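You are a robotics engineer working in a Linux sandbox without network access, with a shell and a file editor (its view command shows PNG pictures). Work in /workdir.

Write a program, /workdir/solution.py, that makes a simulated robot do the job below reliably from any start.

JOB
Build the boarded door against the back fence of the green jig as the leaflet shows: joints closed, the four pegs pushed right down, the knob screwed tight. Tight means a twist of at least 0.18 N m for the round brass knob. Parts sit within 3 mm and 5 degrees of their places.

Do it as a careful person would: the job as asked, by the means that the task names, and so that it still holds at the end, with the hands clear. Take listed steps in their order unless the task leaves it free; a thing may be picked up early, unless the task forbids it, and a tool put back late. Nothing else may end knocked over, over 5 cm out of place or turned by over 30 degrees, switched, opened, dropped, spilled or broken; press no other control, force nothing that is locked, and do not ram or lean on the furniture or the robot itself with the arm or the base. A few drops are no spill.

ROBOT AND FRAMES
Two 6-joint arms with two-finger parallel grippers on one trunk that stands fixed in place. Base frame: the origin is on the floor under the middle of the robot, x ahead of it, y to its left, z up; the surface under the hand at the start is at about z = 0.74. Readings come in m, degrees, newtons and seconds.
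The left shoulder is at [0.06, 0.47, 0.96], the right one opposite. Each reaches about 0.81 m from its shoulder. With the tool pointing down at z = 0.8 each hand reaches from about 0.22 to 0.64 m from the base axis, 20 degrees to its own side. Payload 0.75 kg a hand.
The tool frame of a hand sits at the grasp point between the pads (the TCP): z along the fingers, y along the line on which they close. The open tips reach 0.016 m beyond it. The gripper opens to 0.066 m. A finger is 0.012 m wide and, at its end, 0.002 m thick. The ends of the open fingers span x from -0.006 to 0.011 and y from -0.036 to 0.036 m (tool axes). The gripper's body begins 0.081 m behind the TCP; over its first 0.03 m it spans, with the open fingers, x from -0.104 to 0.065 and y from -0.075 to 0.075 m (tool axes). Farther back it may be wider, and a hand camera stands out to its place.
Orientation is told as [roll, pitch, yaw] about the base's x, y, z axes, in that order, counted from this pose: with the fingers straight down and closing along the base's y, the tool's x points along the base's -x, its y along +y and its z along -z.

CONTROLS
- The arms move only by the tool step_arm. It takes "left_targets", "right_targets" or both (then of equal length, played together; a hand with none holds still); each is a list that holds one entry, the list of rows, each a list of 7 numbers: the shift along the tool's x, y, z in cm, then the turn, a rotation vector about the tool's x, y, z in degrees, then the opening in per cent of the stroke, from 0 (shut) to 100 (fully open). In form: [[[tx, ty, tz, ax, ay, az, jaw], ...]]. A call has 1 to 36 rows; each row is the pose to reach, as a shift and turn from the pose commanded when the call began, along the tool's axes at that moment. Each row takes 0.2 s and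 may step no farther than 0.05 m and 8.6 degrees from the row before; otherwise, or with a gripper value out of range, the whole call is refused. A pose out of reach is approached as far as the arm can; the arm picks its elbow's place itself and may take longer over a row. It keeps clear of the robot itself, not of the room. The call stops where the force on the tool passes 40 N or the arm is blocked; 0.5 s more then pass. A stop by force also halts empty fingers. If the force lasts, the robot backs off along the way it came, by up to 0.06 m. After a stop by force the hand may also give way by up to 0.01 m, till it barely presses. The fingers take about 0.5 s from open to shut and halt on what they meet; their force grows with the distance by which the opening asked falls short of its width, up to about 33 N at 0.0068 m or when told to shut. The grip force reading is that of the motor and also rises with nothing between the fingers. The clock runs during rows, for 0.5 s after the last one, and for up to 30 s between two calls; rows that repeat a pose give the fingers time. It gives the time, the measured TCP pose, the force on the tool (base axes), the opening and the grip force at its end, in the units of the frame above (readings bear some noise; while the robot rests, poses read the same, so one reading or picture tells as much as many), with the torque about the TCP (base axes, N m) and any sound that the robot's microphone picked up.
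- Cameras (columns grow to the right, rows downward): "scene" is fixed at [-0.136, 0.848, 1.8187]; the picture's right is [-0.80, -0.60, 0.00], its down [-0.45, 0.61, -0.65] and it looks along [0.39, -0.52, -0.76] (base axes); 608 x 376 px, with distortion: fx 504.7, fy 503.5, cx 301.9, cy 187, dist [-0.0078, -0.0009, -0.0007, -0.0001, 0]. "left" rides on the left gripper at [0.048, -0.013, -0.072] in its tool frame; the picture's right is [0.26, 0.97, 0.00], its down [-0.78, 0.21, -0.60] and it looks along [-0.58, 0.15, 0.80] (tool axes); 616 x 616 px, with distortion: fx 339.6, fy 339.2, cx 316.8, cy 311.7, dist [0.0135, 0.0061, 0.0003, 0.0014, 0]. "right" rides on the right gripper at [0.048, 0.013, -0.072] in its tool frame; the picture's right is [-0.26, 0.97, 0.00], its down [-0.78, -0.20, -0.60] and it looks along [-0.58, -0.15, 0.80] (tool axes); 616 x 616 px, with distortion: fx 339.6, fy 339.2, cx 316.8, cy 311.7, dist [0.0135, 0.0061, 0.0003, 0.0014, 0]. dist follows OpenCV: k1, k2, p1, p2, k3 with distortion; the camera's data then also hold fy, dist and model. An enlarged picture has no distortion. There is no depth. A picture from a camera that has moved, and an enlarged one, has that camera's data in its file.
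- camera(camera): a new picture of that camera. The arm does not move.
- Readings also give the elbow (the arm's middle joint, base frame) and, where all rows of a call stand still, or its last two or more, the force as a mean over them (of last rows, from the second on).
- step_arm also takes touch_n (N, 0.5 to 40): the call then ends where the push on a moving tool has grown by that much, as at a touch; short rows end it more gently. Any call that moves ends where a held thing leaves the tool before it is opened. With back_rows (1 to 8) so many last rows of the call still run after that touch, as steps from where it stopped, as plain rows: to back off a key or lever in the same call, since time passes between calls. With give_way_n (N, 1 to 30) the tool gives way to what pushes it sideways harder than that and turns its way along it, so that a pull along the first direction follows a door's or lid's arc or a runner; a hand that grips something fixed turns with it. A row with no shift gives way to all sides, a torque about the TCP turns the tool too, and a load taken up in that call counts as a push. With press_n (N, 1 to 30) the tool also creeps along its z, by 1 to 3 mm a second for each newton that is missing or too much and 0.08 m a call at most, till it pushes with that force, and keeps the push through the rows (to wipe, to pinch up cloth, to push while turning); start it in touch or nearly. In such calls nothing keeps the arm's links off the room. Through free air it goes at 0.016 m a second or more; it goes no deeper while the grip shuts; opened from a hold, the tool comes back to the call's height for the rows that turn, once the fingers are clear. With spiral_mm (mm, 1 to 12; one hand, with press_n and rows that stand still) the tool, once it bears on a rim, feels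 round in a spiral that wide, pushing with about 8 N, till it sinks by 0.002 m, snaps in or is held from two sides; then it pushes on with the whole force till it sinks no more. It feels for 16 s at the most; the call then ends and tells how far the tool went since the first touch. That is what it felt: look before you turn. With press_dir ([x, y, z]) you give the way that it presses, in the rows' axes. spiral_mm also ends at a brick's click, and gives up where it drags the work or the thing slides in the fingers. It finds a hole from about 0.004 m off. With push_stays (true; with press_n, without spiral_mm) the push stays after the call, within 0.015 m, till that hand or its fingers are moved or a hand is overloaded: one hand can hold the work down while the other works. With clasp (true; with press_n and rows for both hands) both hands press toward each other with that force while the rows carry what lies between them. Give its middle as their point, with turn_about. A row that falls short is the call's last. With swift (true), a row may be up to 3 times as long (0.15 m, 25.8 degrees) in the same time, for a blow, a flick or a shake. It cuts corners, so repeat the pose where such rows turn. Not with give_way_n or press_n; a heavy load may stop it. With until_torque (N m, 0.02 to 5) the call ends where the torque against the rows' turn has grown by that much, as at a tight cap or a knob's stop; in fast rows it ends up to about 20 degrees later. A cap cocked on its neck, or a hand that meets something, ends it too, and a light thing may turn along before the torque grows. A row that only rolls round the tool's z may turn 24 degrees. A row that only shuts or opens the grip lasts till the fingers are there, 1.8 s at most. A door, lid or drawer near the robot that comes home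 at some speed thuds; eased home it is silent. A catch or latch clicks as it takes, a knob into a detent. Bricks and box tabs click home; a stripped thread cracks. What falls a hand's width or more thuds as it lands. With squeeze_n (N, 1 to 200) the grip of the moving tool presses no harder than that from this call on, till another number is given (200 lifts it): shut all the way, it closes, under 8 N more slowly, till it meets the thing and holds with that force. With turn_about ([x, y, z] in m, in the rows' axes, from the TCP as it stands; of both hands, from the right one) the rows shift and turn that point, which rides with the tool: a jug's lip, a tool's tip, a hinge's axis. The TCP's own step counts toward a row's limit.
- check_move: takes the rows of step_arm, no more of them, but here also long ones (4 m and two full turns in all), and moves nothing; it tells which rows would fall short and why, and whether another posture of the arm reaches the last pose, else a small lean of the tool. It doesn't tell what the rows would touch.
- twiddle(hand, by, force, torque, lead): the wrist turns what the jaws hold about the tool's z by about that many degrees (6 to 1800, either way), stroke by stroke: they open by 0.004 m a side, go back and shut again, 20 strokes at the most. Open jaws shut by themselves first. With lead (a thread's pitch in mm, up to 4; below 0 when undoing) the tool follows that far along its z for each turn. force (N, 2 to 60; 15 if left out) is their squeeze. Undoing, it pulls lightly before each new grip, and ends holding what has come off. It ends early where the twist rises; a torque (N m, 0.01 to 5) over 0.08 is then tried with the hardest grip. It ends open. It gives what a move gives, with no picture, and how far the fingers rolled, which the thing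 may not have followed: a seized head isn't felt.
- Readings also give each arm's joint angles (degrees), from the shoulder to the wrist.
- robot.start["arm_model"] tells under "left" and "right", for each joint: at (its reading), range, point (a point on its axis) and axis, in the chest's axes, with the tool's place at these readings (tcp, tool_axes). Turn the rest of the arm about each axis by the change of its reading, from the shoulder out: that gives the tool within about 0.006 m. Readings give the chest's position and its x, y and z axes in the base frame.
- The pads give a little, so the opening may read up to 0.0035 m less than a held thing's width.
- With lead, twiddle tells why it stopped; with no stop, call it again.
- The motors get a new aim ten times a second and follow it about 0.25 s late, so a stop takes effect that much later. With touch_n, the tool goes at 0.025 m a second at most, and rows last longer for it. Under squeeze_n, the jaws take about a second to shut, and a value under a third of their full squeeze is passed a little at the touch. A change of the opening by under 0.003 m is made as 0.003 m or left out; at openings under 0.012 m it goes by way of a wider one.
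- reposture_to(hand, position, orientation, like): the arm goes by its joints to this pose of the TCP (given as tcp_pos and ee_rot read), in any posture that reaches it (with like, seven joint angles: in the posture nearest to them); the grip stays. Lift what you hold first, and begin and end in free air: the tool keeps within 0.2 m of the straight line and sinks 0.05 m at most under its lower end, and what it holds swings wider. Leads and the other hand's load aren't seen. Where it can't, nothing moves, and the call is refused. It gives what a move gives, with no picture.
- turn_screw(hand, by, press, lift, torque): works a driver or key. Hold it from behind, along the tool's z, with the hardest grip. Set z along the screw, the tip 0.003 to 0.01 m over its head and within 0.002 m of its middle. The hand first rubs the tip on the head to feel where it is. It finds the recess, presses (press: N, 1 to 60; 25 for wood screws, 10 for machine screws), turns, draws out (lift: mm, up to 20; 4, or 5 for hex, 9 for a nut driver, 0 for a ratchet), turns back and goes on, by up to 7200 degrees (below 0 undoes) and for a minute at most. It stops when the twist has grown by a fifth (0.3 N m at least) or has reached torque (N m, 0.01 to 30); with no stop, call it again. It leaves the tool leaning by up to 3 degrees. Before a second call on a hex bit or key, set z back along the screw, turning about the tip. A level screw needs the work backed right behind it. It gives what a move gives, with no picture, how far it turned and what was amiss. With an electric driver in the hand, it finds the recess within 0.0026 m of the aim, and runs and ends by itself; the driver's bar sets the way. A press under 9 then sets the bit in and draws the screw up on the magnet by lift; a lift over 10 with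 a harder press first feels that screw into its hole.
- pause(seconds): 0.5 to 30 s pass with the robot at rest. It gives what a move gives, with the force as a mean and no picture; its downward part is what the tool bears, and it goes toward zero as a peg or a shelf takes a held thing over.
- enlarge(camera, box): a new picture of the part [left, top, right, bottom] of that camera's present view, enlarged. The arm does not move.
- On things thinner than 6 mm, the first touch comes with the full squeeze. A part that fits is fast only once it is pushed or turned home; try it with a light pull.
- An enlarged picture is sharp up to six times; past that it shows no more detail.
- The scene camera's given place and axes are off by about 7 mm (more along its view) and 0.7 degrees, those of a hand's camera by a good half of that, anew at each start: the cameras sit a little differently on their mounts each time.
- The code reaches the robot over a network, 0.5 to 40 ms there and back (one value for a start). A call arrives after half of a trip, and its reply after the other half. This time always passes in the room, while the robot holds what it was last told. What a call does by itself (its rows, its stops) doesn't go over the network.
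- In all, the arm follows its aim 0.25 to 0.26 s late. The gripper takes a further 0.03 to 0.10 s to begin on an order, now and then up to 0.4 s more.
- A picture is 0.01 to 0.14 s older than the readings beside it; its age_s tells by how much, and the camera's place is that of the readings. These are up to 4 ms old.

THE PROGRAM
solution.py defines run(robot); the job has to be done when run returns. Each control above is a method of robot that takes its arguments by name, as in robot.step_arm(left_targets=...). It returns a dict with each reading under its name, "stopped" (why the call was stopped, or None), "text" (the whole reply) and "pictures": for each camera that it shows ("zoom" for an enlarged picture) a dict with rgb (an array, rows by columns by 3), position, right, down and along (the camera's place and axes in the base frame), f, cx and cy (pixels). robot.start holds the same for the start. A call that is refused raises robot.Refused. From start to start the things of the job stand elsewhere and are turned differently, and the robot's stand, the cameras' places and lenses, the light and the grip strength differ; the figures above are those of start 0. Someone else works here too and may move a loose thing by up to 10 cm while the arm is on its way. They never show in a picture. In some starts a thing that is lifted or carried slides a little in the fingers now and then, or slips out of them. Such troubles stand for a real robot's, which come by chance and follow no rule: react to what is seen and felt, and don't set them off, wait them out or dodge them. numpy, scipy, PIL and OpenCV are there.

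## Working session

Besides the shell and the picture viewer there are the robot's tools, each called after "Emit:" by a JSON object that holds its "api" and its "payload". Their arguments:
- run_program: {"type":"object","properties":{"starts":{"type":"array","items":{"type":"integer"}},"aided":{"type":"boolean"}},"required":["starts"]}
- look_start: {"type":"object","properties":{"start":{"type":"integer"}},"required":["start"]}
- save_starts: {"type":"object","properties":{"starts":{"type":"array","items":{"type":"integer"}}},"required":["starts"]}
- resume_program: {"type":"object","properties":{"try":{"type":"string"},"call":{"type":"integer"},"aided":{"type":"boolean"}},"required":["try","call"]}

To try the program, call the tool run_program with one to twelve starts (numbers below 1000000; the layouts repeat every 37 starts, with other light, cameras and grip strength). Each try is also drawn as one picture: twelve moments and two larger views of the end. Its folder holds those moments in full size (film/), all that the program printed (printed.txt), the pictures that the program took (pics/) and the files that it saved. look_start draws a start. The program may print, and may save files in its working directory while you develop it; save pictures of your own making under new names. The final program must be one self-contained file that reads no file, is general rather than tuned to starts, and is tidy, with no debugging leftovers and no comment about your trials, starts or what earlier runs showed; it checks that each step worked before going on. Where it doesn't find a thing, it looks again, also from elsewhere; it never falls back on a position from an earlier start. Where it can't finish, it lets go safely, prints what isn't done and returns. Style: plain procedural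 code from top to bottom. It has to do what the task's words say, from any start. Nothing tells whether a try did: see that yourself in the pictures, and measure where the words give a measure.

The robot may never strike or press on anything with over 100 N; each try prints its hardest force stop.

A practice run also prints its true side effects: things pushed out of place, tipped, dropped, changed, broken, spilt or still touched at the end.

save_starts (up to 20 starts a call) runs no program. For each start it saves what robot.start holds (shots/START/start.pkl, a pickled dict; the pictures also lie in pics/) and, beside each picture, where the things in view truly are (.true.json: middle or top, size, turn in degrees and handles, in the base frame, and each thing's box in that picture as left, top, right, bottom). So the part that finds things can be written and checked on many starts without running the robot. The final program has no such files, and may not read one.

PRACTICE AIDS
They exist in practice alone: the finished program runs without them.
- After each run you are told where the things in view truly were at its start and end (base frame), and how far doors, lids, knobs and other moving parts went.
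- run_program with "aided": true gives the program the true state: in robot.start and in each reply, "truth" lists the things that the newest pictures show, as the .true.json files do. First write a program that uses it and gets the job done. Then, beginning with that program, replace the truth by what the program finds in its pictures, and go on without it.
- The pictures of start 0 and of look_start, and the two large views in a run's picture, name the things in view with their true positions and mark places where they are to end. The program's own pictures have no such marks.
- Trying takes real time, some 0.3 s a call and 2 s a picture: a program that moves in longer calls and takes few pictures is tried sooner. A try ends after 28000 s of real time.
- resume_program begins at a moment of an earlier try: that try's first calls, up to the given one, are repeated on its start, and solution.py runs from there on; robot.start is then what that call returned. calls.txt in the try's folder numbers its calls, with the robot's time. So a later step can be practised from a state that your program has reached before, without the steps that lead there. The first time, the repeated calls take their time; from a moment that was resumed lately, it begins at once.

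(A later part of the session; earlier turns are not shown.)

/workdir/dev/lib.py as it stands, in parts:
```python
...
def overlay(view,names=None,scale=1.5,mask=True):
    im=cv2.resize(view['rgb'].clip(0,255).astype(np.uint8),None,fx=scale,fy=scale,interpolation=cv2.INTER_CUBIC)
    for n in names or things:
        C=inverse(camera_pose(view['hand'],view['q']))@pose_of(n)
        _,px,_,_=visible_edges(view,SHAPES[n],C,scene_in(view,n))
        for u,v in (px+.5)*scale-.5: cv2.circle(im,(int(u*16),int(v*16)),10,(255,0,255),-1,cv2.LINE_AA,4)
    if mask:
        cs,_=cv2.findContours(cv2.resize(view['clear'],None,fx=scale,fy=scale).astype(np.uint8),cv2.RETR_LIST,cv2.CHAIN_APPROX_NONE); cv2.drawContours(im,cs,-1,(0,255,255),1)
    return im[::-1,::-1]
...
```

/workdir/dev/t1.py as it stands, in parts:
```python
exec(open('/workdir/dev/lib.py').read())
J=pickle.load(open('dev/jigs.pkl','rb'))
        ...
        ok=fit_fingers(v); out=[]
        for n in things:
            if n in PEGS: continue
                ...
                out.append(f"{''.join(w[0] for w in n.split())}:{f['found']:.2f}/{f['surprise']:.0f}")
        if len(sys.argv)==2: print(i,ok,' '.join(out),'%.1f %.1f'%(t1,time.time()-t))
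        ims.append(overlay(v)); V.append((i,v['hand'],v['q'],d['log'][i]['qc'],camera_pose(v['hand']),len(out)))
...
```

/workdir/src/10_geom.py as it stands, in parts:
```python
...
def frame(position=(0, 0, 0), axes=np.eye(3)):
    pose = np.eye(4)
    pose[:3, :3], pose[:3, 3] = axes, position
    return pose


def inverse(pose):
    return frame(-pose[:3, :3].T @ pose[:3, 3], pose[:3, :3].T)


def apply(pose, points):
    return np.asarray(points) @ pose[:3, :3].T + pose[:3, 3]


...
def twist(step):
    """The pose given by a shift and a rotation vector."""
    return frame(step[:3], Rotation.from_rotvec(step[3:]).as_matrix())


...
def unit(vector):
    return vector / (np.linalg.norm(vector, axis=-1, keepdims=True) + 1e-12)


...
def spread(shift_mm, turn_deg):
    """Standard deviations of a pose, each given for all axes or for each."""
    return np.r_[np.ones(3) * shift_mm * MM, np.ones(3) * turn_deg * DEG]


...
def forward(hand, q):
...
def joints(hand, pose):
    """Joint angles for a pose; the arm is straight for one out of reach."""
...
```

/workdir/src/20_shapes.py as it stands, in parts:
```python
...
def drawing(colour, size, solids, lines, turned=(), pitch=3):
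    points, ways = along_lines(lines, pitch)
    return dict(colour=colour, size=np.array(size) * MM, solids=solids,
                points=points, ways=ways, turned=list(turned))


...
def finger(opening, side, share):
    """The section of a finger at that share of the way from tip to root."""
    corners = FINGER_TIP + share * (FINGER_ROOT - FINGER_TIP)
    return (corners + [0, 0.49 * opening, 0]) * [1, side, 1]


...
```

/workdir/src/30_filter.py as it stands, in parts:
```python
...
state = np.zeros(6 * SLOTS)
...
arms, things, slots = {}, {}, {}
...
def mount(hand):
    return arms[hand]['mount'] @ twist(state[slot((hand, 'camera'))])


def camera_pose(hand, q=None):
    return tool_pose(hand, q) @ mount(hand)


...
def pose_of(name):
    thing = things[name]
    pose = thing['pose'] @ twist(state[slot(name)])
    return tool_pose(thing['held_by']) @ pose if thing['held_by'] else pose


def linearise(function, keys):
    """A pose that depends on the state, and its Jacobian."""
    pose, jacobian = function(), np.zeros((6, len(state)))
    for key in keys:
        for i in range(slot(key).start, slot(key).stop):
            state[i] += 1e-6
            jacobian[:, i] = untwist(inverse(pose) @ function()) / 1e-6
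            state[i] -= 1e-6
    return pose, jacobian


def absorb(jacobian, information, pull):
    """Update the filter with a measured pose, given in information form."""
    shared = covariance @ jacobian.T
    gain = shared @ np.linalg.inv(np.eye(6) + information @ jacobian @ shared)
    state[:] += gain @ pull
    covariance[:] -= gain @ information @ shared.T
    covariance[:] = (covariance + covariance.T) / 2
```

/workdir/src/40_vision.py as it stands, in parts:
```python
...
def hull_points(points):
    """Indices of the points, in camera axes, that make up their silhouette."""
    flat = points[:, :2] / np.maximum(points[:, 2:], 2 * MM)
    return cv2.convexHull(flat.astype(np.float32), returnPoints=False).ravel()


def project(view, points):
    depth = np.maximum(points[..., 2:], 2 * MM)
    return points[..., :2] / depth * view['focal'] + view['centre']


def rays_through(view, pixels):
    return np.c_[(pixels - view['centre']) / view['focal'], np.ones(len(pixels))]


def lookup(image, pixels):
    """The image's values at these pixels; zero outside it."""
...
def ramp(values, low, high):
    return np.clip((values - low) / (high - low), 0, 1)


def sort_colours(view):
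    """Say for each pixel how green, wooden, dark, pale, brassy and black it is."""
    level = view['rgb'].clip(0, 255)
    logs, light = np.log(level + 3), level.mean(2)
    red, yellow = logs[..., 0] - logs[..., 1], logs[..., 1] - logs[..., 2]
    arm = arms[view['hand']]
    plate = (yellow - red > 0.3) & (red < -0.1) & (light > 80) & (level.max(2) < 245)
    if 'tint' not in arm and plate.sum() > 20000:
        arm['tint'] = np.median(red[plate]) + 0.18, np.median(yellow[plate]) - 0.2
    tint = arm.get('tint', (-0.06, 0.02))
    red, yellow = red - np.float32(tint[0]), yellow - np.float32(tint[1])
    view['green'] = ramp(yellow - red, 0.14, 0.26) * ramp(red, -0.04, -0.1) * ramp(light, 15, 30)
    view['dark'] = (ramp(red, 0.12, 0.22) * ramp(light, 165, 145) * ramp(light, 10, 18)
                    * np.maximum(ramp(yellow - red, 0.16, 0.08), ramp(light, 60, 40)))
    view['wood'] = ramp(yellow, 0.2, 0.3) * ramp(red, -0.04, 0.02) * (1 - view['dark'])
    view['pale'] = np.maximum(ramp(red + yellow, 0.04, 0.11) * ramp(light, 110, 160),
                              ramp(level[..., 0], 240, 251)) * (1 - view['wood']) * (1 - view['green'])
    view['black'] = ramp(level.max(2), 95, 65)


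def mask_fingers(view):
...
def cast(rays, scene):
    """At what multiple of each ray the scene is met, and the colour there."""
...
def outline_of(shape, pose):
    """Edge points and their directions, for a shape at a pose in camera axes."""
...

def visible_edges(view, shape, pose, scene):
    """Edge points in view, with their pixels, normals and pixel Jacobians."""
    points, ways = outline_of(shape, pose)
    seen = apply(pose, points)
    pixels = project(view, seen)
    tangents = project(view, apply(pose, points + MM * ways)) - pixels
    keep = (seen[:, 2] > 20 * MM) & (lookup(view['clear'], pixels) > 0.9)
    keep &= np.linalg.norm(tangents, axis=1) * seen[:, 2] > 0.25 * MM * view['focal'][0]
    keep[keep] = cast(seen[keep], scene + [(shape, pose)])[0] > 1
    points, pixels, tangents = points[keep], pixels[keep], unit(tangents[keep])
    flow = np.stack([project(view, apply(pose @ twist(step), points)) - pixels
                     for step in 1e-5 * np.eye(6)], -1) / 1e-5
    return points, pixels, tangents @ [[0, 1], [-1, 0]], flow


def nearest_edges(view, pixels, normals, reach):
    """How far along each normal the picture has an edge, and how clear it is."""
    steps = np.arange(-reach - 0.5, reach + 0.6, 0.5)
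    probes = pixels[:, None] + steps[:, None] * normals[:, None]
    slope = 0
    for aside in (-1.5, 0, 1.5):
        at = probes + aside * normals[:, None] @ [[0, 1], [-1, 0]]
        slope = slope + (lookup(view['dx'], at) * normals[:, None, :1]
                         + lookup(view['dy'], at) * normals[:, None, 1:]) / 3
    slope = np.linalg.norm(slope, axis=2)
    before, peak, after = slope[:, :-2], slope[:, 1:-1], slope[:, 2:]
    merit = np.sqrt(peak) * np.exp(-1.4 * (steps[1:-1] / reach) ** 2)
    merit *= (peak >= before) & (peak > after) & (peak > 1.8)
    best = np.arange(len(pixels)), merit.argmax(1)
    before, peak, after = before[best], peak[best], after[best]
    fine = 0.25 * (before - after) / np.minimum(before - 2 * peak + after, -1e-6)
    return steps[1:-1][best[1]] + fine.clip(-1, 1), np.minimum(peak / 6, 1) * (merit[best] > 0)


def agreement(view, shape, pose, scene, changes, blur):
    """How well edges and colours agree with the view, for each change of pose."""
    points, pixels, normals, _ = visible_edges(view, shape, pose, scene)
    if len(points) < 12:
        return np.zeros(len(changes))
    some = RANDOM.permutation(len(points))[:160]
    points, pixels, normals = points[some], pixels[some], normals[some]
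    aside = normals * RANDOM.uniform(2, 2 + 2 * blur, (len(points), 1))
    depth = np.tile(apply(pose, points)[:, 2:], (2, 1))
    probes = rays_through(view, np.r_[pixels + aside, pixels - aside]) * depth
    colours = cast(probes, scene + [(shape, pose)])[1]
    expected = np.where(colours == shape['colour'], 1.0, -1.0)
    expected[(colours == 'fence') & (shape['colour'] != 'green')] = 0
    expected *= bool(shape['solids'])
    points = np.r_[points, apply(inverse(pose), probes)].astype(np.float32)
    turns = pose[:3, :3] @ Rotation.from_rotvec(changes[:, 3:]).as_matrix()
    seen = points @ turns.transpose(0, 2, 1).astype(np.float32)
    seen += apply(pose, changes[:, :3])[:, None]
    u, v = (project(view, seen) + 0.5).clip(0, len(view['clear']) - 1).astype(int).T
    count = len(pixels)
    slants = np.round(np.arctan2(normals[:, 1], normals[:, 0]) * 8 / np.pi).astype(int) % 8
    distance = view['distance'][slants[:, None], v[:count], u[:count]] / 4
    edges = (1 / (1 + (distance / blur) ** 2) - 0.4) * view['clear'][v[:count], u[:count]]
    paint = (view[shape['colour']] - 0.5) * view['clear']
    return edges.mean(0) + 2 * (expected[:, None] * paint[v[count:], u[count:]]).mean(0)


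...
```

View /tmp/c1.png

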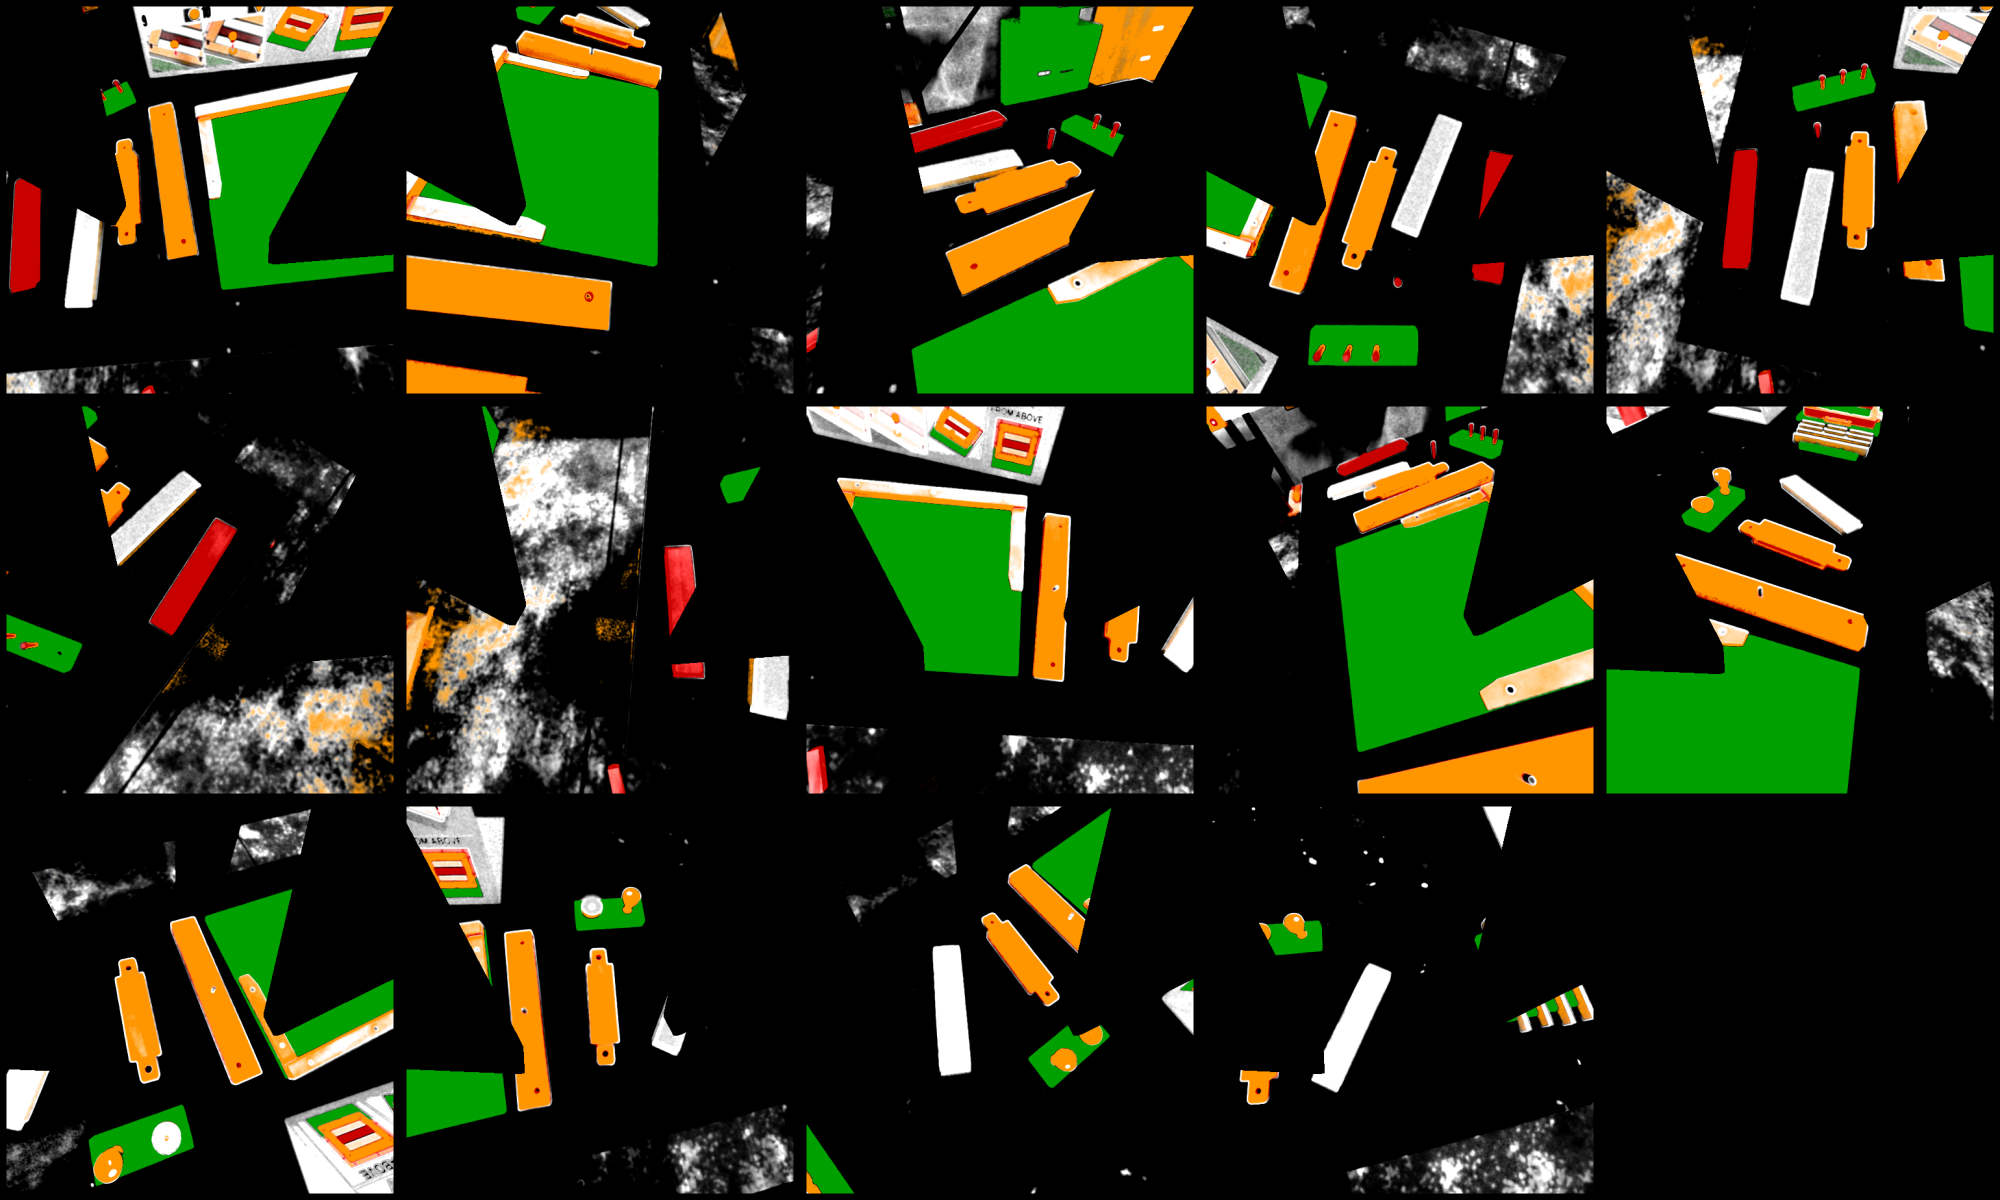

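```bash
cd /workdir && python3 - <<'E'
s=open('src/40_vision.py').read()
a=s.index('def visible_edges(')
s=s[:a]+'''def visible_edges(view, shape, pose, scene):
    """Edge points in view, with their pixels, normals and pixel Jacobians."""
    points, ways = outline_of(shape, pose)
    seen = apply(pose, points)
    pixels = project(view, seen)
    tangents = project(view, apply(pose, points + MM * ways)) - pixels
    keep = (seen[:, 2] > 20 * MM) & (lookup(view['clear'], pixels) > 0.9)
    keep &= np.linalg.norm(tangents, axis=1) * seen[:, 2] > 0.25 * MM * view['focal'][0]
    keep[keep] = cast(seen[keep], scene)[0] > 1
    points, pixels, tangents = points[keep], pixels[keep], unit(tangents[keep])
    flow = np.stack([project(view, apply(pose @ twist(step), points)) - pixels
                     for step in 1e-5 * np.eye(6)], -1) / 1e-5
    return points, pixels, tangents @ [[0, 1], [-1, 0]], flow


'''+s[s.index('def nearest_edges'):s.index('def agreement')]+'''def agreement(view, shape, pose, scene, changes, blur, most):
    """How well edges and colours agree with the view, for each change of pose."""
    points, pixels, normals, _ = visible_edges(view, shape, pose, scene)
    if len(points) < 6:
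        return np.zeros(len(changes))
    some = RANDOM.permutation(len(points))[:most]
    points, pixels, normals = points[some], pixels[some], normals[some]
    aside = normals * RANDOM.uniform(2, 2 + 2 * blur, (len(points), 1))
    depth = np.tile(apply(pose, points)[:, 2:], (2, 1))
    probes = rays_through(view, np.r_[pixels + aside, pixels - aside]) * depth
    colours = cast(probes, scene)[1]
    expected = np.where(colours == shape['colour'], 1.0, -1.0) * bool(shape['solids'])
    expected[(colours == 'fence') & (shape['colour'] != 'green')] = 0
    points = np.r_[points, apply(inverse(pose), probes)]
    turns = pose[:3, :3] @ Rotation.from_rotvec(changes[:, 3:]).as_matrix()
    seen = points @ turns.transpose(0, 2, 1) + apply(pose, changes[:, :3])[:, None]
    u, v = (project(view, seen) + 0.5).clip(0, len(view['clear']) - 1).astype(int).T
    clear, count = view['clear'][v, u], len(pixels)
    slants = np.round(np.arctan2(normals[:, 1], normals[:, 0]) * 8 / np.pi).astype(int) % 8
    distance = view['distance'][slants[:, None], v[:count], u[:count]] / 4
    edges = (1 / (1 + (distance / blur) ** 2) - 0.4) * clear[:count]
    paint = (view[shape['colour']][v[count:], u[count:]] - 0.5) * clear[count:]
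    return (edges.sum(0) + expected @ paint) / most


def moved(items, step):
    return [(shape, pose @ twist(part)) for (shape, pose), part in zip(items, step.reshape(-1, 6))]


def rough_fit(view, items, prior, others):
    """The offsets of the items, within the prior, that agree best with the view."""
    root = np.linalg.cholesky(prior + 1e-14 * np.eye(len(prior)))
    doubts = np.concatenate([
        np.linalg.norm(visible_edges(view, *item, items + others)[3] @ rows, axis=(1, 2))
        for item, rows in zip(items, np.split(root, len(items)))])
    best = np.zeros(len(prior))
    if len(doubts) < 12:
        return best
    blur, tries = 0.3 * doubts.mean(), 1.2 * RANDOM.normal(size=(2000, len(prior)))
    for _ in range(int(np.clip(4 + 3 * np.log2(blur + 0.1), 2, 14))):
        now = moved(items, root @ best)
        changes = np.split((tries - best) @ root.T, len(items), 1)
        merit = np.mean([agreement(view, *item, now + others, change, max(blur, 1.0),
                                   max(50, 160 // len(items)))
                         for item, change in zip(now, changes)], 0)
        elite = tries[np.argsort(0.002 * (tries ** 2).sum(1) / len(items) - merit)[:25]]
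        best, blur = elite[0], 0.7 * blur
        scatter = RANDOM.normal(size=(480, 25)) @ (elite - elite.mean(0)) / 5
        scatter *= RANDOM.uniform(0.2, 1.3, (480, 1))
        tries = np.r_[elite, np.repeat(elite[:12], 40, 0) + scatter]
    return root @ best


def fine_fit(view, items, prior, others, step):
    """Gauss-Newton fit of the edges; says which share of each item's were found."""
    size = len(prior)
    for reach in (4, 3, 2.5, 2, 1.5, 1.5):
        now, slopes, misses, weights = moved(items, step), [], [], []
        for i, item in enumerate(now):
            _, pixels, normals, flow = visible_edges(view, *item, now + others)
            miss, clearness = nearest_edges(view, pixels, normals, reach)
            slopes.append(np.zeros((len(miss), size)))
            slopes[i][:, 6 * i:6 * i + 6] = np.einsum('ni,nij->nj', normals, flow)
            misses.append(miss + slopes[i] @ step)
            weights.append(clearness * 40 / max(40, len(miss)) / 0.5 ** 2)
        slope, miss = np.vstack(slopes), np.concatenate(misses)
        for _ in range(3):
            weight = np.concatenate(weights) / (1 + ((miss - slope @ step) / (0.3 * reach)) ** 2)
            information, pull = slope.T @ (slope * weight[:, None]), slope.T @ (weight * miss)
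            step = np.linalg.solve(np.eye(size) + prior @ information, prior @ pull)
    found = [np.sum((np.abs(m - s @ step) < 0.9) & (w > 0)) / max(len(m), 15)
             for s, m, w in zip(slopes, misses, weights)]
    return dict(step=step, found=np.array(found), information=information, pull=pull,
                surprise=step @ np.linalg.solve(prior + 1e-14 * np.eye(size), step))


def scene_in(view, names):
    """These things, with their poses in the axes of the view's camera."""
    to_camera = inverse(camera_pose(view['hand'], view['q']))
    return [(SHAPES[name], to_camera @ pose_of(name)) for name in names]


def in_sight(view, name):
    """How many of a thing's edge points the view should show."""
    return len(visible_edges(view, *scene_in(view, [name])[0], scene_in(view, things))[0])


def measure(view, names):
    """Fit known things to a view together, without touching the filter."""
    hand, jacobians = view['hand'], []
    for name in names:
        keys = [name, (hand, 'camera')]
        keys += [(arm, key) for key in ('joints', 'base', 'flex')
                 for arm in {hand, things[name]['held_by'] or hand}]
        jacobians.append(linearise(lambda: scene_in(view, [name])[0][1], keys))
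    jacobian = np.vstack(jacobians)
    prior = jacobian @ covariance @ jacobian.T
    items = scene_in(view, names)
    others = scene_in(view, [name for name in things if name not in names])
    step = rough_fit(view, items, prior, others)
    return dict(fine_fit(view, items, prior, others, step), jacobian=jacobian)


def track(view, names, enough=0.6):
    """Correct the filter by a view; gives those of the things that were seen."""
    names = [name for name in names if name in things and in_sight(view, name) >= 20]
    while names:
        fit = measure(view, names)
        if fit['found'].min() >= enough and fit['surprise'] < 30 + 10 * len(names):
            absorb(fit['jacobian'], fit['information'], fit['pull'])
            break
        del names[fit['found'].argmin()]
    return names


def fit_fingers(view):
    """Find how the camera sits on the hand from the fingers' silhouettes."""
    hand = view['hand']
    pose, lines = inverse(mount(hand)), []
    jacobian = linearise(lambda: inverse(mount(hand)), [(hand, 'camera')])
    for side in (-1, 1):
        corners = np.vstack([finger(view['opening'], side, share) for share in (0, 0.6)])
        ring = list(hull_points(apply(pose, corners)))
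        lines += [corners[[a, b]] / MM for a, b in zip(ring, ring[1:] + ring[:1]) if min(a, b) < 4]
    items = [(drawing('dark', (0, 0, 0), [], lines, pitch=1), pose)]
    whole = dict(view, clear=np.ones_like(view['clear']))
    prior = jacobian @ covariance @ jacobian.T
    fit = fine_fit(whole, items, prior, [], rough_fit(whole, items, prior, []))
    if fit['found'][0] > 0.75:
        absorb(jacobian, fit['information'], fit['pull'])
        mask_fingers(view)
    return fit['found'][0] > 0.75


'''
s=s.replace("    view['black'] = ramp(level.max(2), 95, 65)\n","").replace("green, wooden, dark, pale, brassy and black","green, wooden, dark and pale")
open('src/40_vision.py','w').write(s)
s=open('src/30_filter.py').read()
s=s.replace('"""A pose that depends on the state, and its Jacobian."""','"""The Jacobian of a pose that depends on these slots of the state."""').replace("return pose, jacobian","return jacobian").replace("np.eye(6) + information @ jacobian @ shared","np.eye(len(pull)) + information @ jacobian @ shared")
open('src/30_filter.py','w').write(s)
s=open('dev/lib.py').read()
s=s.replace("visible_edges(view,SHAPES[n],C,scene_in(view,n))","visible_edges(view,SHAPES[n],C,scene_in(view,things))")
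s+='''
def ab(n): return ''.join(w[0] for w in n.split())
_measure=measure
def measure(view,names):
    f=_measure(view,names); MEAS.append(' '.join(f"{ab(n)}:{x:.2f}" for n,x in zip(names,f['found']))+f" /{f['surprise']:.0f}"); return f
MEAS=[]
'''
open('dev/lib.py','w').write(s)
s=open('dev/t1.py').read()
a=s.index("        for n in things:"); b=s.index("        if len(sys.argv)==2")
s=s[:a]+"        MEAS.clear(); out=track(v,[n for n in things if n not in PEGS])\n"+s[b:]
s=s.replace("if len(sys.argv)==2: print(i,ok,' '.join(out)","if len(sys.argv)==2 or len(MEAS)>1 or not ok: print(i,ok,' | '.join(MEAS)")
open('dev/t1.py','w').write(s)
E
export OMP_NUM_THREADS=1; python3 dev/t1.py 1; (python3 dev/t1.py 2 3 5 6 7 10 >/tmp/o1 &  python3 dev/t1.py 11 13 16 18 19 > /tmp/o2; wait); cat /tmp/o1 /tmp/o2
```

```text
2 True j:0.24 ps:0.78 lr:0.72 fpb:0.93 db:0.94 pb:0.84 /19 | ps:0.79 lr:0.72 fpb:0.93 db:0.94 pb:0.84 /18 0.1 1.7
4 True j:0.78 ps:0.97 ss:0.82 lr:0.74 rr:0.87 lpb:0.85 kb:0.96 /10 0.1 1.0
3 True j:0.67 ps:0.95 lr:0.91 fpb:0.84 db:0.90 pb:0.95 /10 0.1 0.9
5 True j:0.66 ps:0.92 lr:0.83 fpb:0.93 db:0.92 pb:0.97 /3 0.2 0.9
1 True j:0.82 ps:0.95 lr:0.90 fpb:0.96 db:0.98 pb:0.93 /2 0.1 0.8
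6 True j:0.81 ps:1.00 lr:0.96 fpb:0.84 db:0.74 pb:0.95 /2 0.1 0.7
0 True fpb:0.78 db:0.71 pb:0.97 /1 0.1 0.7
9 True j:0.61 ss:0.80 rr:0.72 lpb:0.83 /11 0.1 0.9
11 True j:0.52 ps:0.96 ss:0.99 lr:0.82 fpb:0.82 db:0.89 pb:0.97 /4 | ps:0.98 ss:1.00 lr:0.83 fpb:0.82 db:0.89 pb:0.97 /3 0.1 1.6
10 True j:0.61 ss:0.76 rr:0.73 lpb:0.78 kb:0.86 /9 0.1 1.0
12 True j:0.63 ss:0.88 rr:0.97 lpb:0.85 kb:0.88 /5 0.1 0.7
8 True j:0.72 ss:0.88 rr:0.97 lpb:0.83 kb:0.80 /3 0.1 0.7
13 True j:0.87 ss:0.90 rr:0.91 lpb:0.91 kb:0.87 /3 0.1 0.7
7 True rr:0.89 lpb:0.62 kb:0.85 /1 0.1 0.4
1 jig [586.   -25.25 751.92] 0.03758721721100401
2 jig [540.87 -24.8  751.89] 0.008803275093239301
3 jig [540.71 124.97 751.89] 0.07035663236897942
3 True j:0.47 ps:0.90 lr:1.00 fpb:0.90 db:0.87 pb:0.92 /16 | ps:1.00 lr:1.00 fpb:0.89 db:0.88 pb:0.92 /4 0.1 1.1
5 True j:0.52 ps:0.96 lr:0.86 pb:0.99 /2 | ps:0.94 lr:0.86 pb:0.99 /4 0.1 0.9
1 True j:0.39 ps:0.80 lr:0.93 fpb:0.92 pb:0.97 /35 | ps:0.95 lr:0.93 fpb:0.93 pb:0.97 /3 0.1 1.2
11 True j:0.55 ps:0.99 ss:0.96 lr:0.94 rr:0.99 fpb:0.86 db:0.91 pb:0.94 kb:0.96 /4 | ps:0.99 ss:0.97 lr:0.95 rr:1.00 fpb:0.86 db:0.91 pb:0.94 kb:0.96 /3 0.2 3.0
10 True j:0.34 ss:0.87 rr:0.96 lpb:0.88 kb:0.88 /33 | ss:0.97 rr:0.96 lpb:0.86 kb:0.86 /2 0.1 1.1
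12 True j:0.25 ss:0.92 rr:0.63 lpb:0.82 kb:0.90 /5 | ss:0.94 rr:0.72 lpb:0.86 kb:0.78 /1 0.1 1.0
5 jig [541.01 126.95 752.14] 0.05037616113451022
6 jig [541.1  -74.93 751.9 ] -0.017746585104641423
5 True j:0.47 ps:0.73 lr:0.81 fpb:0.81 db:0.76 pb:0.97 /8 | ps:0.74 lr:0.82 fpb:0.81 db:0.78 pb:0.97 /6 0.2 2.2
12 True j:0.51 ss:0.90 rr:0.96 lpb:0.92 kb:0.92 /1 | ss:0.90 rr:0.96 lpb:0.92 kb:0.92 /0 0.2 1.5
7 jig [591.07  74.88 751.87] 0.053034688375856884
5 True j:0.59 ps:0.96 lr:1.00 fpb:0.66 db:0.95 pb:0.96 /7 | ps:0.95 lr:1.00 fpb:0.69 db:0.95 pb:0.97 /6 0.1 1.3
6 True j:0.62 ps:0.95 lr:0.92 fpb:0.68 db:0.50 pb:0.91 /2 | j:0.61 ps:0.95 lr:0.92 fpb:0.68 pb:0.92 /2 0.1 1.1
0 True lr:0.84 fpb:0.87 db:0.46 pb:0.93 /1 | lr:0.84 fpb:0.88 pb:0.93 /1 0.1 1.0
10 jig [640.69  25.03 751.9 ] 0.04351252776762935
2 True j:0.74 ps:1.00 ss:0.95 lr:0.99 fpb:0.40 /16 | j:0.52 ps:0.92 ss:0.66 lr:0.22 /14 | j:0.73 ps:1.00 ss:0.97 /13 0.1 2.3
4 True j:0.47 ss:0.84 rr:0.94 lpb:0.88 kb:0.96 /9 | ss:0.83 rr:0.95 lpb:0.88 kb:0.96 /6 0.1 1.4
1 True j:0.47 ps:0.98 lr:0.71 fpb:0.92 db:0.95 pb:0.97 /6 | ps:1.00 lr:0.71 fpb:0.93 db:0.95 pb:0.97 /4 0.1 1.8
9 True j:0.52 ss:0.98 rr:0.76 lpb:0.84 kb:0.90 /15 | ss:0.97 rr:0.78 lpb:0.82 kb:0.90 /8 0.1 1.9
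11 jig [491.15  74.8  752.06] 0.08370319308046947
9 True j:0.75 ps:0.33 ss:0.89 rr:0.66 lpb:0.84 /2 | j:0.78 ss:0.89 rr:0.66 lpb:0.85 /2 0.1 1.9
12 True j:0.73 ss:0.85 lr:0.05 rr:0.92 lpb:0.79 kb:0.77 /5 | j:0.74 ss:0.85 rr:0.93 lpb:0.76 kb:0.79 /5 0.1 1.2
13 True j:0.54 ss:0.89 rr:0.88 lpb:0.66 kb:0.87 /2 | ss:0.92 rr:0.88 lpb:0.64 kb:0.87 /1 0.1 1.2
13 jig [541.04 -25.08 751.93] -0.050046187650481966
4 True j:0.43 ps:0.88 ss:0.84 rr:0.85 lpb:0.69 kb:0.91 /7 | ps:0.88 ss:0.82 rr:0.85 lpb:0.68 kb:0.91 /6 0.1 1.6
3 True j:0.26 ps:0.77 lr:0.83 fpb:0.88 db:0.85 pb:0.95 /4 | ps:0.77 lr:0.83 fpb:0.88 db:0.85 pb:0.95 /3 0.1 1.2
5 True j:0.51 ps:0.94 lr:1.00 fpb:0.58 db:0.94 pb:0.97 /6 | ps:0.94 lr:1.00 fpb:0.58 db:0.94 pb:0.97 /5 | ps:0.94 lr:1.00 db:0.94 pb:0.97 /5 0.1 2.0
1 True j:0.38 ps:0.76 lr:0.96 fpb:0.72 db:0.97 pb:0.93 /2 | ps:0.75 lr:0.96 fpb:0.72 db:0.97 pb:0.93 /2 0.1 1.2
6 True j:0.40 ps:0.93 lr:0.96 fpb:0.87 db:0.47 pb:0.88 /4 | ps:0.94 lr:0.96 fpb:0.87 db:0.47 pb:0.88 /2 | ps:0.94 lr:0.96 fpb:0.87 pb:0.88 /1 0.1 1.7
0 True fpb:0.84 db:0.54 pb:0.88 /1 | fpb:0.84 pb:0.87 /1 0.1 0.7
10 True j:0.26 ss:0.86 rr:0.86 lpb:0.66 kb:0.93 /1 | ss:0.86 rr:0.88 lpb:0.66 kb:0.93 /1 0.1 1.4
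12 True j:0.45 ss:0.83 rr:0.76 lpb:0.66 kb:0.90 /4 | ss:0.83 rr:0.76 lpb:0.66 kb:0.90 /3 0.1 2.1
8 True j:0.31 ss:0.87 rr:0.81 lpb:0.85 kb:0.73 /1 | ss:0.88 rr:0.81 lpb:0.85 kb:0.73 /1 0.1 1.3
13 True j:0.35 ss:0.82 rr:0.67 lpb:0.71 kb:0.81 /3 | ss:0.84 rr:0.67 lpb:0.71 kb:0.81 /3 0.1 1.6
16 jig [658.85  24.97 751.99] 0.09661244829635915
4 True j:0.47 ss:0.80 lr:0.72 rr:0.86 lpb:0.88 kb:0.94 /5 | ss:0.80 lr:0.71 rr:0.86 lpb:0.88 kb:0.93 /5 0.2 1.6
3 True j:0.48 ps:0.95 lr:1.00 fpb:0.95 db:0.93 pb:0.93 /4 | ps:0.95 lr:0.99 fpb:0.95 db:0.93 pb:0.93 /4 0.1 1.1
5 True j:0.37 lr:0.82 fpb:0.98 db:0.94 pb:0.93 /4 | lr:0.83 fpb:0.98 db:0.95 pb:0.93 /4 0.1 1.1
11 True j:0.37 ps:1.00 ss:0.89 lr:0.96 fpb:0.90 db:0.94 pb:0.92 /3 | ps:1.00 ss:0.87 lr:0.96 fpb:0.90 db:0.94 pb:0.92 /3 0.1 2.9
10 True j:0.34 ss:0.96 rr:0.97 lpb:0.91 kb:0.88 /2 | ss:0.96 rr:0.97 lpb:0.90 kb:0.89 /1 0.1 1.7
12 True j:0.35 ss:0.96 rr:0.97 lpb:0.92 kb:0.93 /3 | ss:0.96 rr:0.97 lpb:0.92 kb:0.93 /3 0.1 1.2
8 True j:0.34 ss:0.98 rr:1.00 lpb:0.78 kb:0.90 /1 | ss:0.98 rr:1.00 lpb:0.76 kb:0.90 /1 0.1 1.1
13 True j:0.46 ss:0.97 rr:0.91 lpb:0.66 kb:0.82 /1 | ss:0.97 rr:0.91 lpb:0.66 kb:0.81 /1 0.1 1.2
18 jig [590.64  -4.86 752.01] 0.07205646144657467
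5 True j:0.58 ps:1.00 lr:0.84 fpb:0.83 db:0.97 pb:0.98 /4 | ps:1.00 lr:0.83 fpb:0.84 db:0.97 pb:0.98 /3 0.1 1.2
11 True j:0.60 ps:0.95 ss:0.62 lr:0.91 fpb:0.91 db:0.90 pb:0.95 /3 | ps:0.86 ss:0.62 lr:0.91 fpb:0.91 db:0.89 pb:0.95 /3 0.1 2.0
12 True j:0.85 ss:0.85 lr:0.00 rr:0.97 lpb:0.84 kb:0.83 /5 | j:0.83 ss:0.85 rr:0.95 lpb:0.84 kb:0.83 /5 0.1 1.2
19 jig [540.86 -25.49 751.94] -0.034374504721123
```

```bash
cd /workdir && python3 - <<'E'
s=open('src/40_vision.py').read()
s=s.replace('''        scatter *= RANDOM.uniform(0.2, 1.3, (480, 1))
''','''        scatter *= RANDOM.uniform(0.2, 1.3, (480, 1))
        scatter[np.arange(0, 480, 4), RANDOM.integers(len(prior), size=120)] += RANDOM.normal(0, 0.6, 120)
''')
open('src/40_vision.py','w').write(s)
s=open('dev/t1.py').read()
s=s.replace("MEAS.clear(); out=","MEAS.clear()\n        if i in(2,9): track(v,['jig']); print(k,MEAS.pop(),pose_of('jig')[:2,3]*1e3)\n        out=")
open('dev/t1.py','w').write(s)
E
export OMP_NUM_THREADS=1; (python3 dev/t1.py 1 2 3 5 6 7 >/tmp/o1 &  python3 dev/t1.py 10 11 13 16 18 19 > /tmp/o2; wait); cat /tmp/o1 /tmp/o2 | cut -c1-130
```

```text
1 j:0.84 /8 [594.64 -15.95]
1 j:0.80 /6 [590.7  -25.56]
1 jig [590.77 -25.44 751.9 ] -0.09689691756728695
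2 j:0.91 /2 [541.52 -35.33]
2 j:0.88 /2 [540.99 -25.08]
2 jig [540.9  -24.91 751.88] 0.010144670424244268
3 j:0.76 /2 [536.22 118.  ]
3 j:0.89 /2 [540.77 125.  ]
3 jig [540.77 124.97 751.88] 0.08781083760956017
5 j:0.80 /3 [544.85 130.64]
5 True j:0.52 ps:0.95 lr:0.89 pb:0.99 /2 | ps:0.94 lr:0.86 pb:0.99 /4 0.1 1.0
5 j:0.88 /3 [541.07 125.13]
12 True j:0.54 ss:0.94 rr:0.72 lpb:0.84 kb:0.80 /2 | ss:0.95 rr:0.72 lpb:0.83 kb:0.82 /1 0.1 1.0
5 jig [540.89 124.96 751.86] 0.023383305259298246
6 j:0.72 /2 [548.25 -63.5 ]
5 True j:0.59 ps:1.00 lr:0.88 fpb:0.91 db:0.70 pb:0.93 /3 | ps:1.00 lr:0.88 fpb:0.92 db:0.66 pb:0.95 /2 0.1 1.2
6 j:0.77 /4 [540.9  -75.35]
6 jig [540.95 -75.02 751.92] 0.0044157016583281404
7 j:0.84 /3 [588.6   79.76]
5 True j:0.55 ps:0.73 lr:0.82 fpb:0.80 db:0.78 pb:0.96 /6 | ps:0.76 lr:0.82 fpb:0.80 db:0.78 pb:0.97 /6 0.1 1.3
7 j:0.72 /6 [590.95  74.97]
12 True j:0.55 ss:0.89 rr:0.96 lpb:0.92 kb:0.92 /2 | ss:0.89 rr:0.96 lpb:0.92 kb:0.92 /1 0.1 1.3
7 jig [590.79  75.1  751.84] 0.039858713323385336
10 j:0.84 /1 [648.01  32.26]
5 True j:0.55 ps:0.96 lr:1.00 fpb:0.66 db:0.95 pb:0.97 /6 | ps:0.96 lr:1.00 fpb:0.69 db:0.95 pb:0.97 /6 0.1 1.3
6 True j:0.62 ps:0.95 lr:0.92 fpb:0.68 db:0.50 pb:0.91 /2 | j:0.61 ps:0.95 lr:0.92 fpb:0.68 pb:0.92 /2 0.1 1.1
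0 True lr:0.84 fpb:0.87 db:0.46 pb:0.93 /1 | lr:0.84 fpb:0.88 pb:0.93 /1 0.1 0.8
10 j:0.90 /2 [640.69  24.58]
10 jig [640.69  25.04 751.88] 0.04235927848626477
11 j:0.75 /6 [494.5  74.9]
4 True j:0.51 ss:0.85 rr:0.94 lpb:0.88 kb:0.96 /8 | ss:0.86 rr:0.94 lpb:0.89 kb:0.96 /7 0.1 1.2
5 True j:0.57 ps:1.00 lr:0.78 fpb:0.91 pb:0.97 /9 | ps:1.00 lr:0.77 fpb:0.91 pb:0.98 /8 0.1 1.5
1 True j:0.38 ps:0.98 lr:0.71 fpb:0.93 db:0.96 pb:0.97 /9 | ps:0.99 lr:0.71 fpb:0.92 db:0.96 pb:0.97 /5 0.1 1.6
11 j:0.76 /7 [490.79  74.16]
9 True j:0.55 ss:0.94 rr:0.73 lpb:0.84 kb:0.90 /27 | ss:0.96 rr:0.73 lpb:0.84 kb:0.90 /25 0.1 1.5
11 jig [491.08  74.87 752.06] 0.09500091931726717
13 j:0.89 /5 [544.38 -17.79]
13 j:0.77 /2 [541.   -25.36]
12 True j:0.72 ss:0.85 lr:0.04 rr:0.92 lpb:0.79 kb:0.77 /5 | j:0.75 ss:0.85 rr:0.93 lpb:0.76 kb:0.79 /4 0.1 1.5
13 True j:0.54 ss:0.89 rr:0.88 lpb:0.66 kb:0.87 /1 | ss:0.93 rr:0.88 lpb:0.64 kb:0.87 /1 0.1 1.1
13 jig [540.99 -25.19 751.94] -0.0637207434457652
16 j:0.77 /1 [649.49  16.65]
5 True j:0.60 ps:0.94 lr:1.00 fpb:0.58 db:0.95 pb:0.97 /6 | j:0.59 ps:0.94 lr:1.00 db:0.95 pb:0.97 /6 | ps:0.94 lr:1.00 db:0.95 pb
6 True j:0.97 ps:0.92 lr:0.96 fpb:0.87 db:0.48 pb:0.88 /3 | j:0.97 ps:0.93 lr:0.96 fpb:0.87 pb:0.88 /2 0.1 1.2
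0 True fpb:0.84 db:0.55 pb:0.90 /1 | fpb:0.84 pb:0.89 /1 0.1 0.7
16 j:0.81 /2 [640.01  24.64]
12 True j:0.56 ss:0.84 rr:0.77 lpb:0.66 kb:0.87 /5 | ss:0.83 rr:0.74 lpb:0.66 kb:0.80 /4 0.1 1.4
16 jig [640.43  24.9  751.72] 0.03971544696272148
18 j:0.89 /6 [605.24 -18.62]
18 j:0.80 /3 [590.86 -25.43]
18 jig [590.81 -25.22 751.93] -0.020583505619529333
19 j:0.90 /2 [552.69 -22.51]
5 True j:0.57 ps:1.00 lr:0.83 fpb:0.83 db:0.97 pb:0.97 /4 | ps:1.00 lr:0.83 fpb:0.84 db:0.97 pb:0.97 /3 0.1 1.2
19 j:0.76 /4 [540.85 -25.98]
11 True j:0.56 ps:0.95 ss:0.62 lr:0.92 fpb:0.91 db:0.88 pb:0.95 /5 | ps:0.86 ss:0.62 lr:0.91 fpb:0.91 db:0.88 pb:0.95 /4 0.1 1.7
12 True j:0.84 ss:0.85 lr:0.00 rr:0.96 lpb:0.84 kb:0.83 /5 | j:0.84 ss:0.85 rr:0.96 lpb:0.84 kb:0.83 /5 0.1 1.3
19 jig [540.92 -25.58 751.94] -0.05366406533554338
```

```bash
cd /workdir && cat > dev/t3.py <<'E'
exec(open('/workdir/dev/lib.py').read())
D=[]
for k in (1,2,3,5,6,7,10,11,13,16,18,19):
    V,M=pickle.load(open(f'/tmp/fit{k}.pkl','rb')); V=sorted(V,key=lambda v:v[0])
    for h in HANDS:
        W=[v for v in V if v[1]==h]; prev=joints(h,frame([.32,.5*SIDE[h],1.02],DOWN)); rows=[]
        for i,_,q,qc,C,n in W:
            if n>=3 and i%7: rows.append((h,q,qc,C@inverse(M[h]),np.sign(qc-prev)*(abs(qc-prev)>.3*DEG)))
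            prev=qc
        D.append(rows)
def ev(row):
    h,q,qc,T,s=row; F=forward(h,q); e=np.r_[T[:3,3]-F[:3,3],Rotation.from_matrix(T[:3,:3]@F[:3,:3].T).as_rotvec()]
    Jq=np.stack([np.r_[(G:=forward(h,q+1e-6*d))[:3,3]-F[:3,3],Rotation.from_matrix(G[:3,:3]@F[:3,:3].T).as_rotvec()]/1e-6 for d in np.eye(6)],1)
    Jt=np.zeros((6,6)); Jt[:3,:3]=Jt[3:,3:]=F[:3,:3]
    return e,Jq,Jt,s,q-qc,F
np.set_printoptions(precision=2,linewidth=200)
for g in D[:4]:
    for r in g:
        e,Jq,Jt,s,lag,F=ev(r); print(e[:3]*1e3,e[3:]/DEG,'dq',np.linalg.solve(Jq,e)/DEG,s.astype(int))
    print()
W=1/spread(1,.25)
def fit(local,shared):
    A=[];b=[]
    nl=local(*ev(D[0][0])).shape[1]; ns=shared(*ev(D[0][0])).shape[1]
    for i,g in enumerate(D):
        for r in g:
            E=ev(r); a=np.zeros((6,nl*len(D)+ns)); a[:,nl*i:nl*i+nl]=local(*E); a[:,nl*len(D):]=shared(*E); A.append(a*W[:,None]); b.append(E[0]*W)
    A=np.vstack(A);b=np.concatenate(b); x=np.linalg.solve(A.T@A+1e-3*np.eye(A.shape[1]),A.T@b); r=(b-A@x).reshape(-1,6)/W/spread(1,1)
    print(np.sqrt((r**2).mean(0)*len(b)/(len(b)-A.shape[1])),x[nl*len(D):]/DEG); return x[:nl*len(D)].reshape(-1,nl),r
Z=lambda *a:np.zeros((6,0))
x,_=fit(lambda e,Jq,Jt,s,l,F:Jq,Z); print((x/DEG).std(0),(x/DEG).mean(0)); print(np.corrcoef(x.T))
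fit(lambda e,Jq,Jt,s,l,F:Jt,Z)
fit(lambda e,Jq,Jt,s,l,F:np.eye(6),Z)
fit(lambda e,Jq,Jt,s,l,F:np.c_[Jq,np.eye(6)[:,:3]],Z)
fit(lambda e,Jq,Jt,s,l,F:np.c_[Jq,Jt],Z)
fit(lambda e,Jq,Jt,s,l,F:Jq,lambda e,Jq,Jt,s,l,F:Jq*s)
fit(lambda e,Jq,Jt,s,l,F:Jq,lambda e,Jq,Jt,s,l,F:Jq*l/DEG)
fit(lambda e,Jq,Jt,s,l,F:Jq,lambda e,Jq,Jt,s,l,F:np.c_[Jq*s,(Jq*Jq[2])[:,1:5]])
x,r=fit(lambda e,Jq,Jt,s,l,F:np.c_[Jq,np.eye(6)[:,:3]],lambda e,Jq,Jt,s,l,F:np.c_[Jq*s,(Jq*Jq[2])[:,1:5]]); print(x[:,6:].mean(0)*1e3,x[:,6:].std(0)*1e3)
E
python3 dev/t3.py
```

```text
[1.68 3.49 0.78] [ 3.29 -0.61 -6.49] dq [-1.85  1.01 -1.79  4.67  1.99  3.86] [-1  1 -1 -1  1 -1]
[ 1.81  0.53 -0.74] [ 2.98 -1.82 -5.27] dq [-1.64  2.13 -3.9   4.58  3.17  3.72] [-1  1 -1 -1  1 -1]
[ 3.2   0.52 -0.38] [ 4.2  -2.4  -7.24] dq [-1.69  1.33 -2.17  5.01  2.17  4.15] [-1 -1  1  1 -1 -1]
[ 2.89  1.67 -0.36] [ 4.12 -1.67 -7.06] dq [-1.72  1.75 -3.15  5.07  3.15  3.92] [ 1  1 -1 -1  1  1]
[ 2.84 -2.13  4.84] [ 6.98 -0.97 -6.03] dq [-2.1   0.97 -1.7   5.58  2.19  3.58] [ 1 -1  1  1 -1  1]
[ 3.1  -2.55  5.47] [ 6.93  1.49 -6.21] dq [-2.49  0.75 -1.43  5.88  2.1   3.01] [ 1 -1  1  0 -1  1]

[0.24 0.6  6.44] [3.61 2.68 0.79] dq [-1.66  0.77 -1.77  3.4   2.51 -2.87] [ 1  1 -1  1  1  1]
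[-1.23 -4.25  6.93] [2.72 3.29 1.61] dq [-1.53 -0.33 -0.18  3.34  1.49 -2.88] [ 1  1 -1  1  1  1]
[-0.69 -2.42  5.24] [2.15 3.22 0.37] dq [-1.68 -0.24 -0.6   3.86  1.57 -3.13] [ 1 -1  1 -1 -1  1]
[-0.95 -2.32  5.48] [2.45 3.12 0.67] dq [-1.59  0.03 -0.76  3.46  1.91 -2.92] [-1  1 -1  1  1 -1]
[-0.93 -5.54 -1.35] [ 1.68  2.66 -0.12] dq [-1.74  0.28 -0.94  3.87  1.6  -3.17] [-1 -1  1 -1 -1 -1]
[-1.48 -3.46 -2.02] [ 2.22  2.16 -0.22] dq [-1.56  0.75 -1.45  3.65  2.01 -3.09] [-1 -1  1  0 -1 -1]

[-1.17 -0.74  2.01] [-2.36  0.09 -0.78] dq [ 0.66 -0.68  0.64 -1.61 -0.55  1.88] [-1  1 -1 -1  1 -1]
[-2.51 -0.94  1.92] [-1.99  0.69 -1.21] dq [ 0.26 -1.12  1.67 -1.37 -1.19  1.64] [-1  1 -1 -1  1 -1]
[-1.83 -1.39  1.79] [-1.61  0.54 -0.86] dq [ 0.34 -0.71  0.84 -1.52 -0.91  1.62] [-1 -1  1  1 -1 -1]
[-1.28 -1.02  3.35] [-1.7   0.46 -0.8 ] dq [ 0.39 -0.71  0.61 -1.4  -0.47  1.58] [ 1  1 -1 -1  1  1]
[-2.22  1.57  2.15] [-1.19 -0.09 -0.81] dq [ 0.61 -1.11  1.14 -1.47 -1.09  1.58] [ 1 -1  1  1 -1  1]
[-1.39  1.07  0.82] [-0.93 -0.14 -0.8 ] dq [ 0.69 -0.58  0.53 -1.49 -0.64  1.85] [ 1 -1  1  0 -1  1]

[ 0.46 -0.18  4.28] [2.24 1.97 0.55] dq [-1.14  0.69 -1.4   2.15  1.96 -1.93] [ 1  1 -1  1  1  1]
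[-0.51 -2.96  4.63] [1.53 2.15 1.09] dq [-0.96  0.02 -0.53  2.04  1.32 -1.78] [ 1  1 -1  1  1  1]
[-0.15 -2.64  3.34] [1.38 2.28 0.34] dq [-1.25 -0.16 -0.37  2.61  1.15 -2.34] [ 1 -1  1 -1 -1  1]
[-0.46 -2.34  4.14] [1.3  1.96 0.52] dq [-1.01  0.01 -0.59  1.97  1.48 -1.86] [-1  1 -1  1  1 -1]
[-0.38 -3.75 -0.58] [ 1.11  1.53 -0.  ] dq [-1.15  0.08 -0.47  2.41  0.79 -2.05] [-1 -1  1 -1 -1 -1]
[-1.46 -2.55 -1.28] [ 1.54  1.05 -0.09] dq [-1.09  0.19 -0.48  2.4   0.76 -2.02] [-1 -1  1  0 -1 -1]

[1.06 1.34 1.11 0.23 0.17 0.12] []
[1.04 0.74 1.14 2.39 1.72 2.16] [-0.14 -0.14 -0.2   0.43  0.33  0.61]
[[ 1.    0.05 -0.   -0.97  0.03  0.06]
 [ 0.05  1.   -0.99  0.01  0.95 -0.16]
 [-0.   -0.99  1.   -0.06 -0.98  0.19]
 [-0.97  0.01 -0.06  1.    0.02 -0.1 ]
 [ 0.03  0.95 -0.98  0.02  1.   -0.21]
 [ 0.06 -0.16  0.19 -0.1  -0.21  1.  ]]
[1.57 3.22 2.6  2.24 2.01 0.48] []
[0.81 1.58 2.6  0.9  0.58 0.47] []
[0.6  0.66 0.67 0.18 0.18 0.08] []
[1.08 0.97 1.2  0.16 0.15 0.12] []
[1.06 1.31 1.1  0.23 0.15 0.12] [ 0.04  0.08  0.1  -0.01  0.11  0.04]
[1.07 1.32 1.12 0.23 0.16 0.12] [-0.08 -0.03 -0.01 -0.14 -0.02 -0.05]
[1.05 1.3  1.09 0.21 0.15 0.12] [ 0.01  0.09  0.16 -0.09  0.24 -0.01 -0.14  0.99  3.2  -2.58]
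[0.58 0.63 0.68 0.16 0.16 0.09] [ 0.01  0.08  0.15 -0.07  0.23 -0.02  0.23  0.43  2.38 -1.81]
[-0.92 -0.4   0.91] [5.09 2.22 1.6 ]
```

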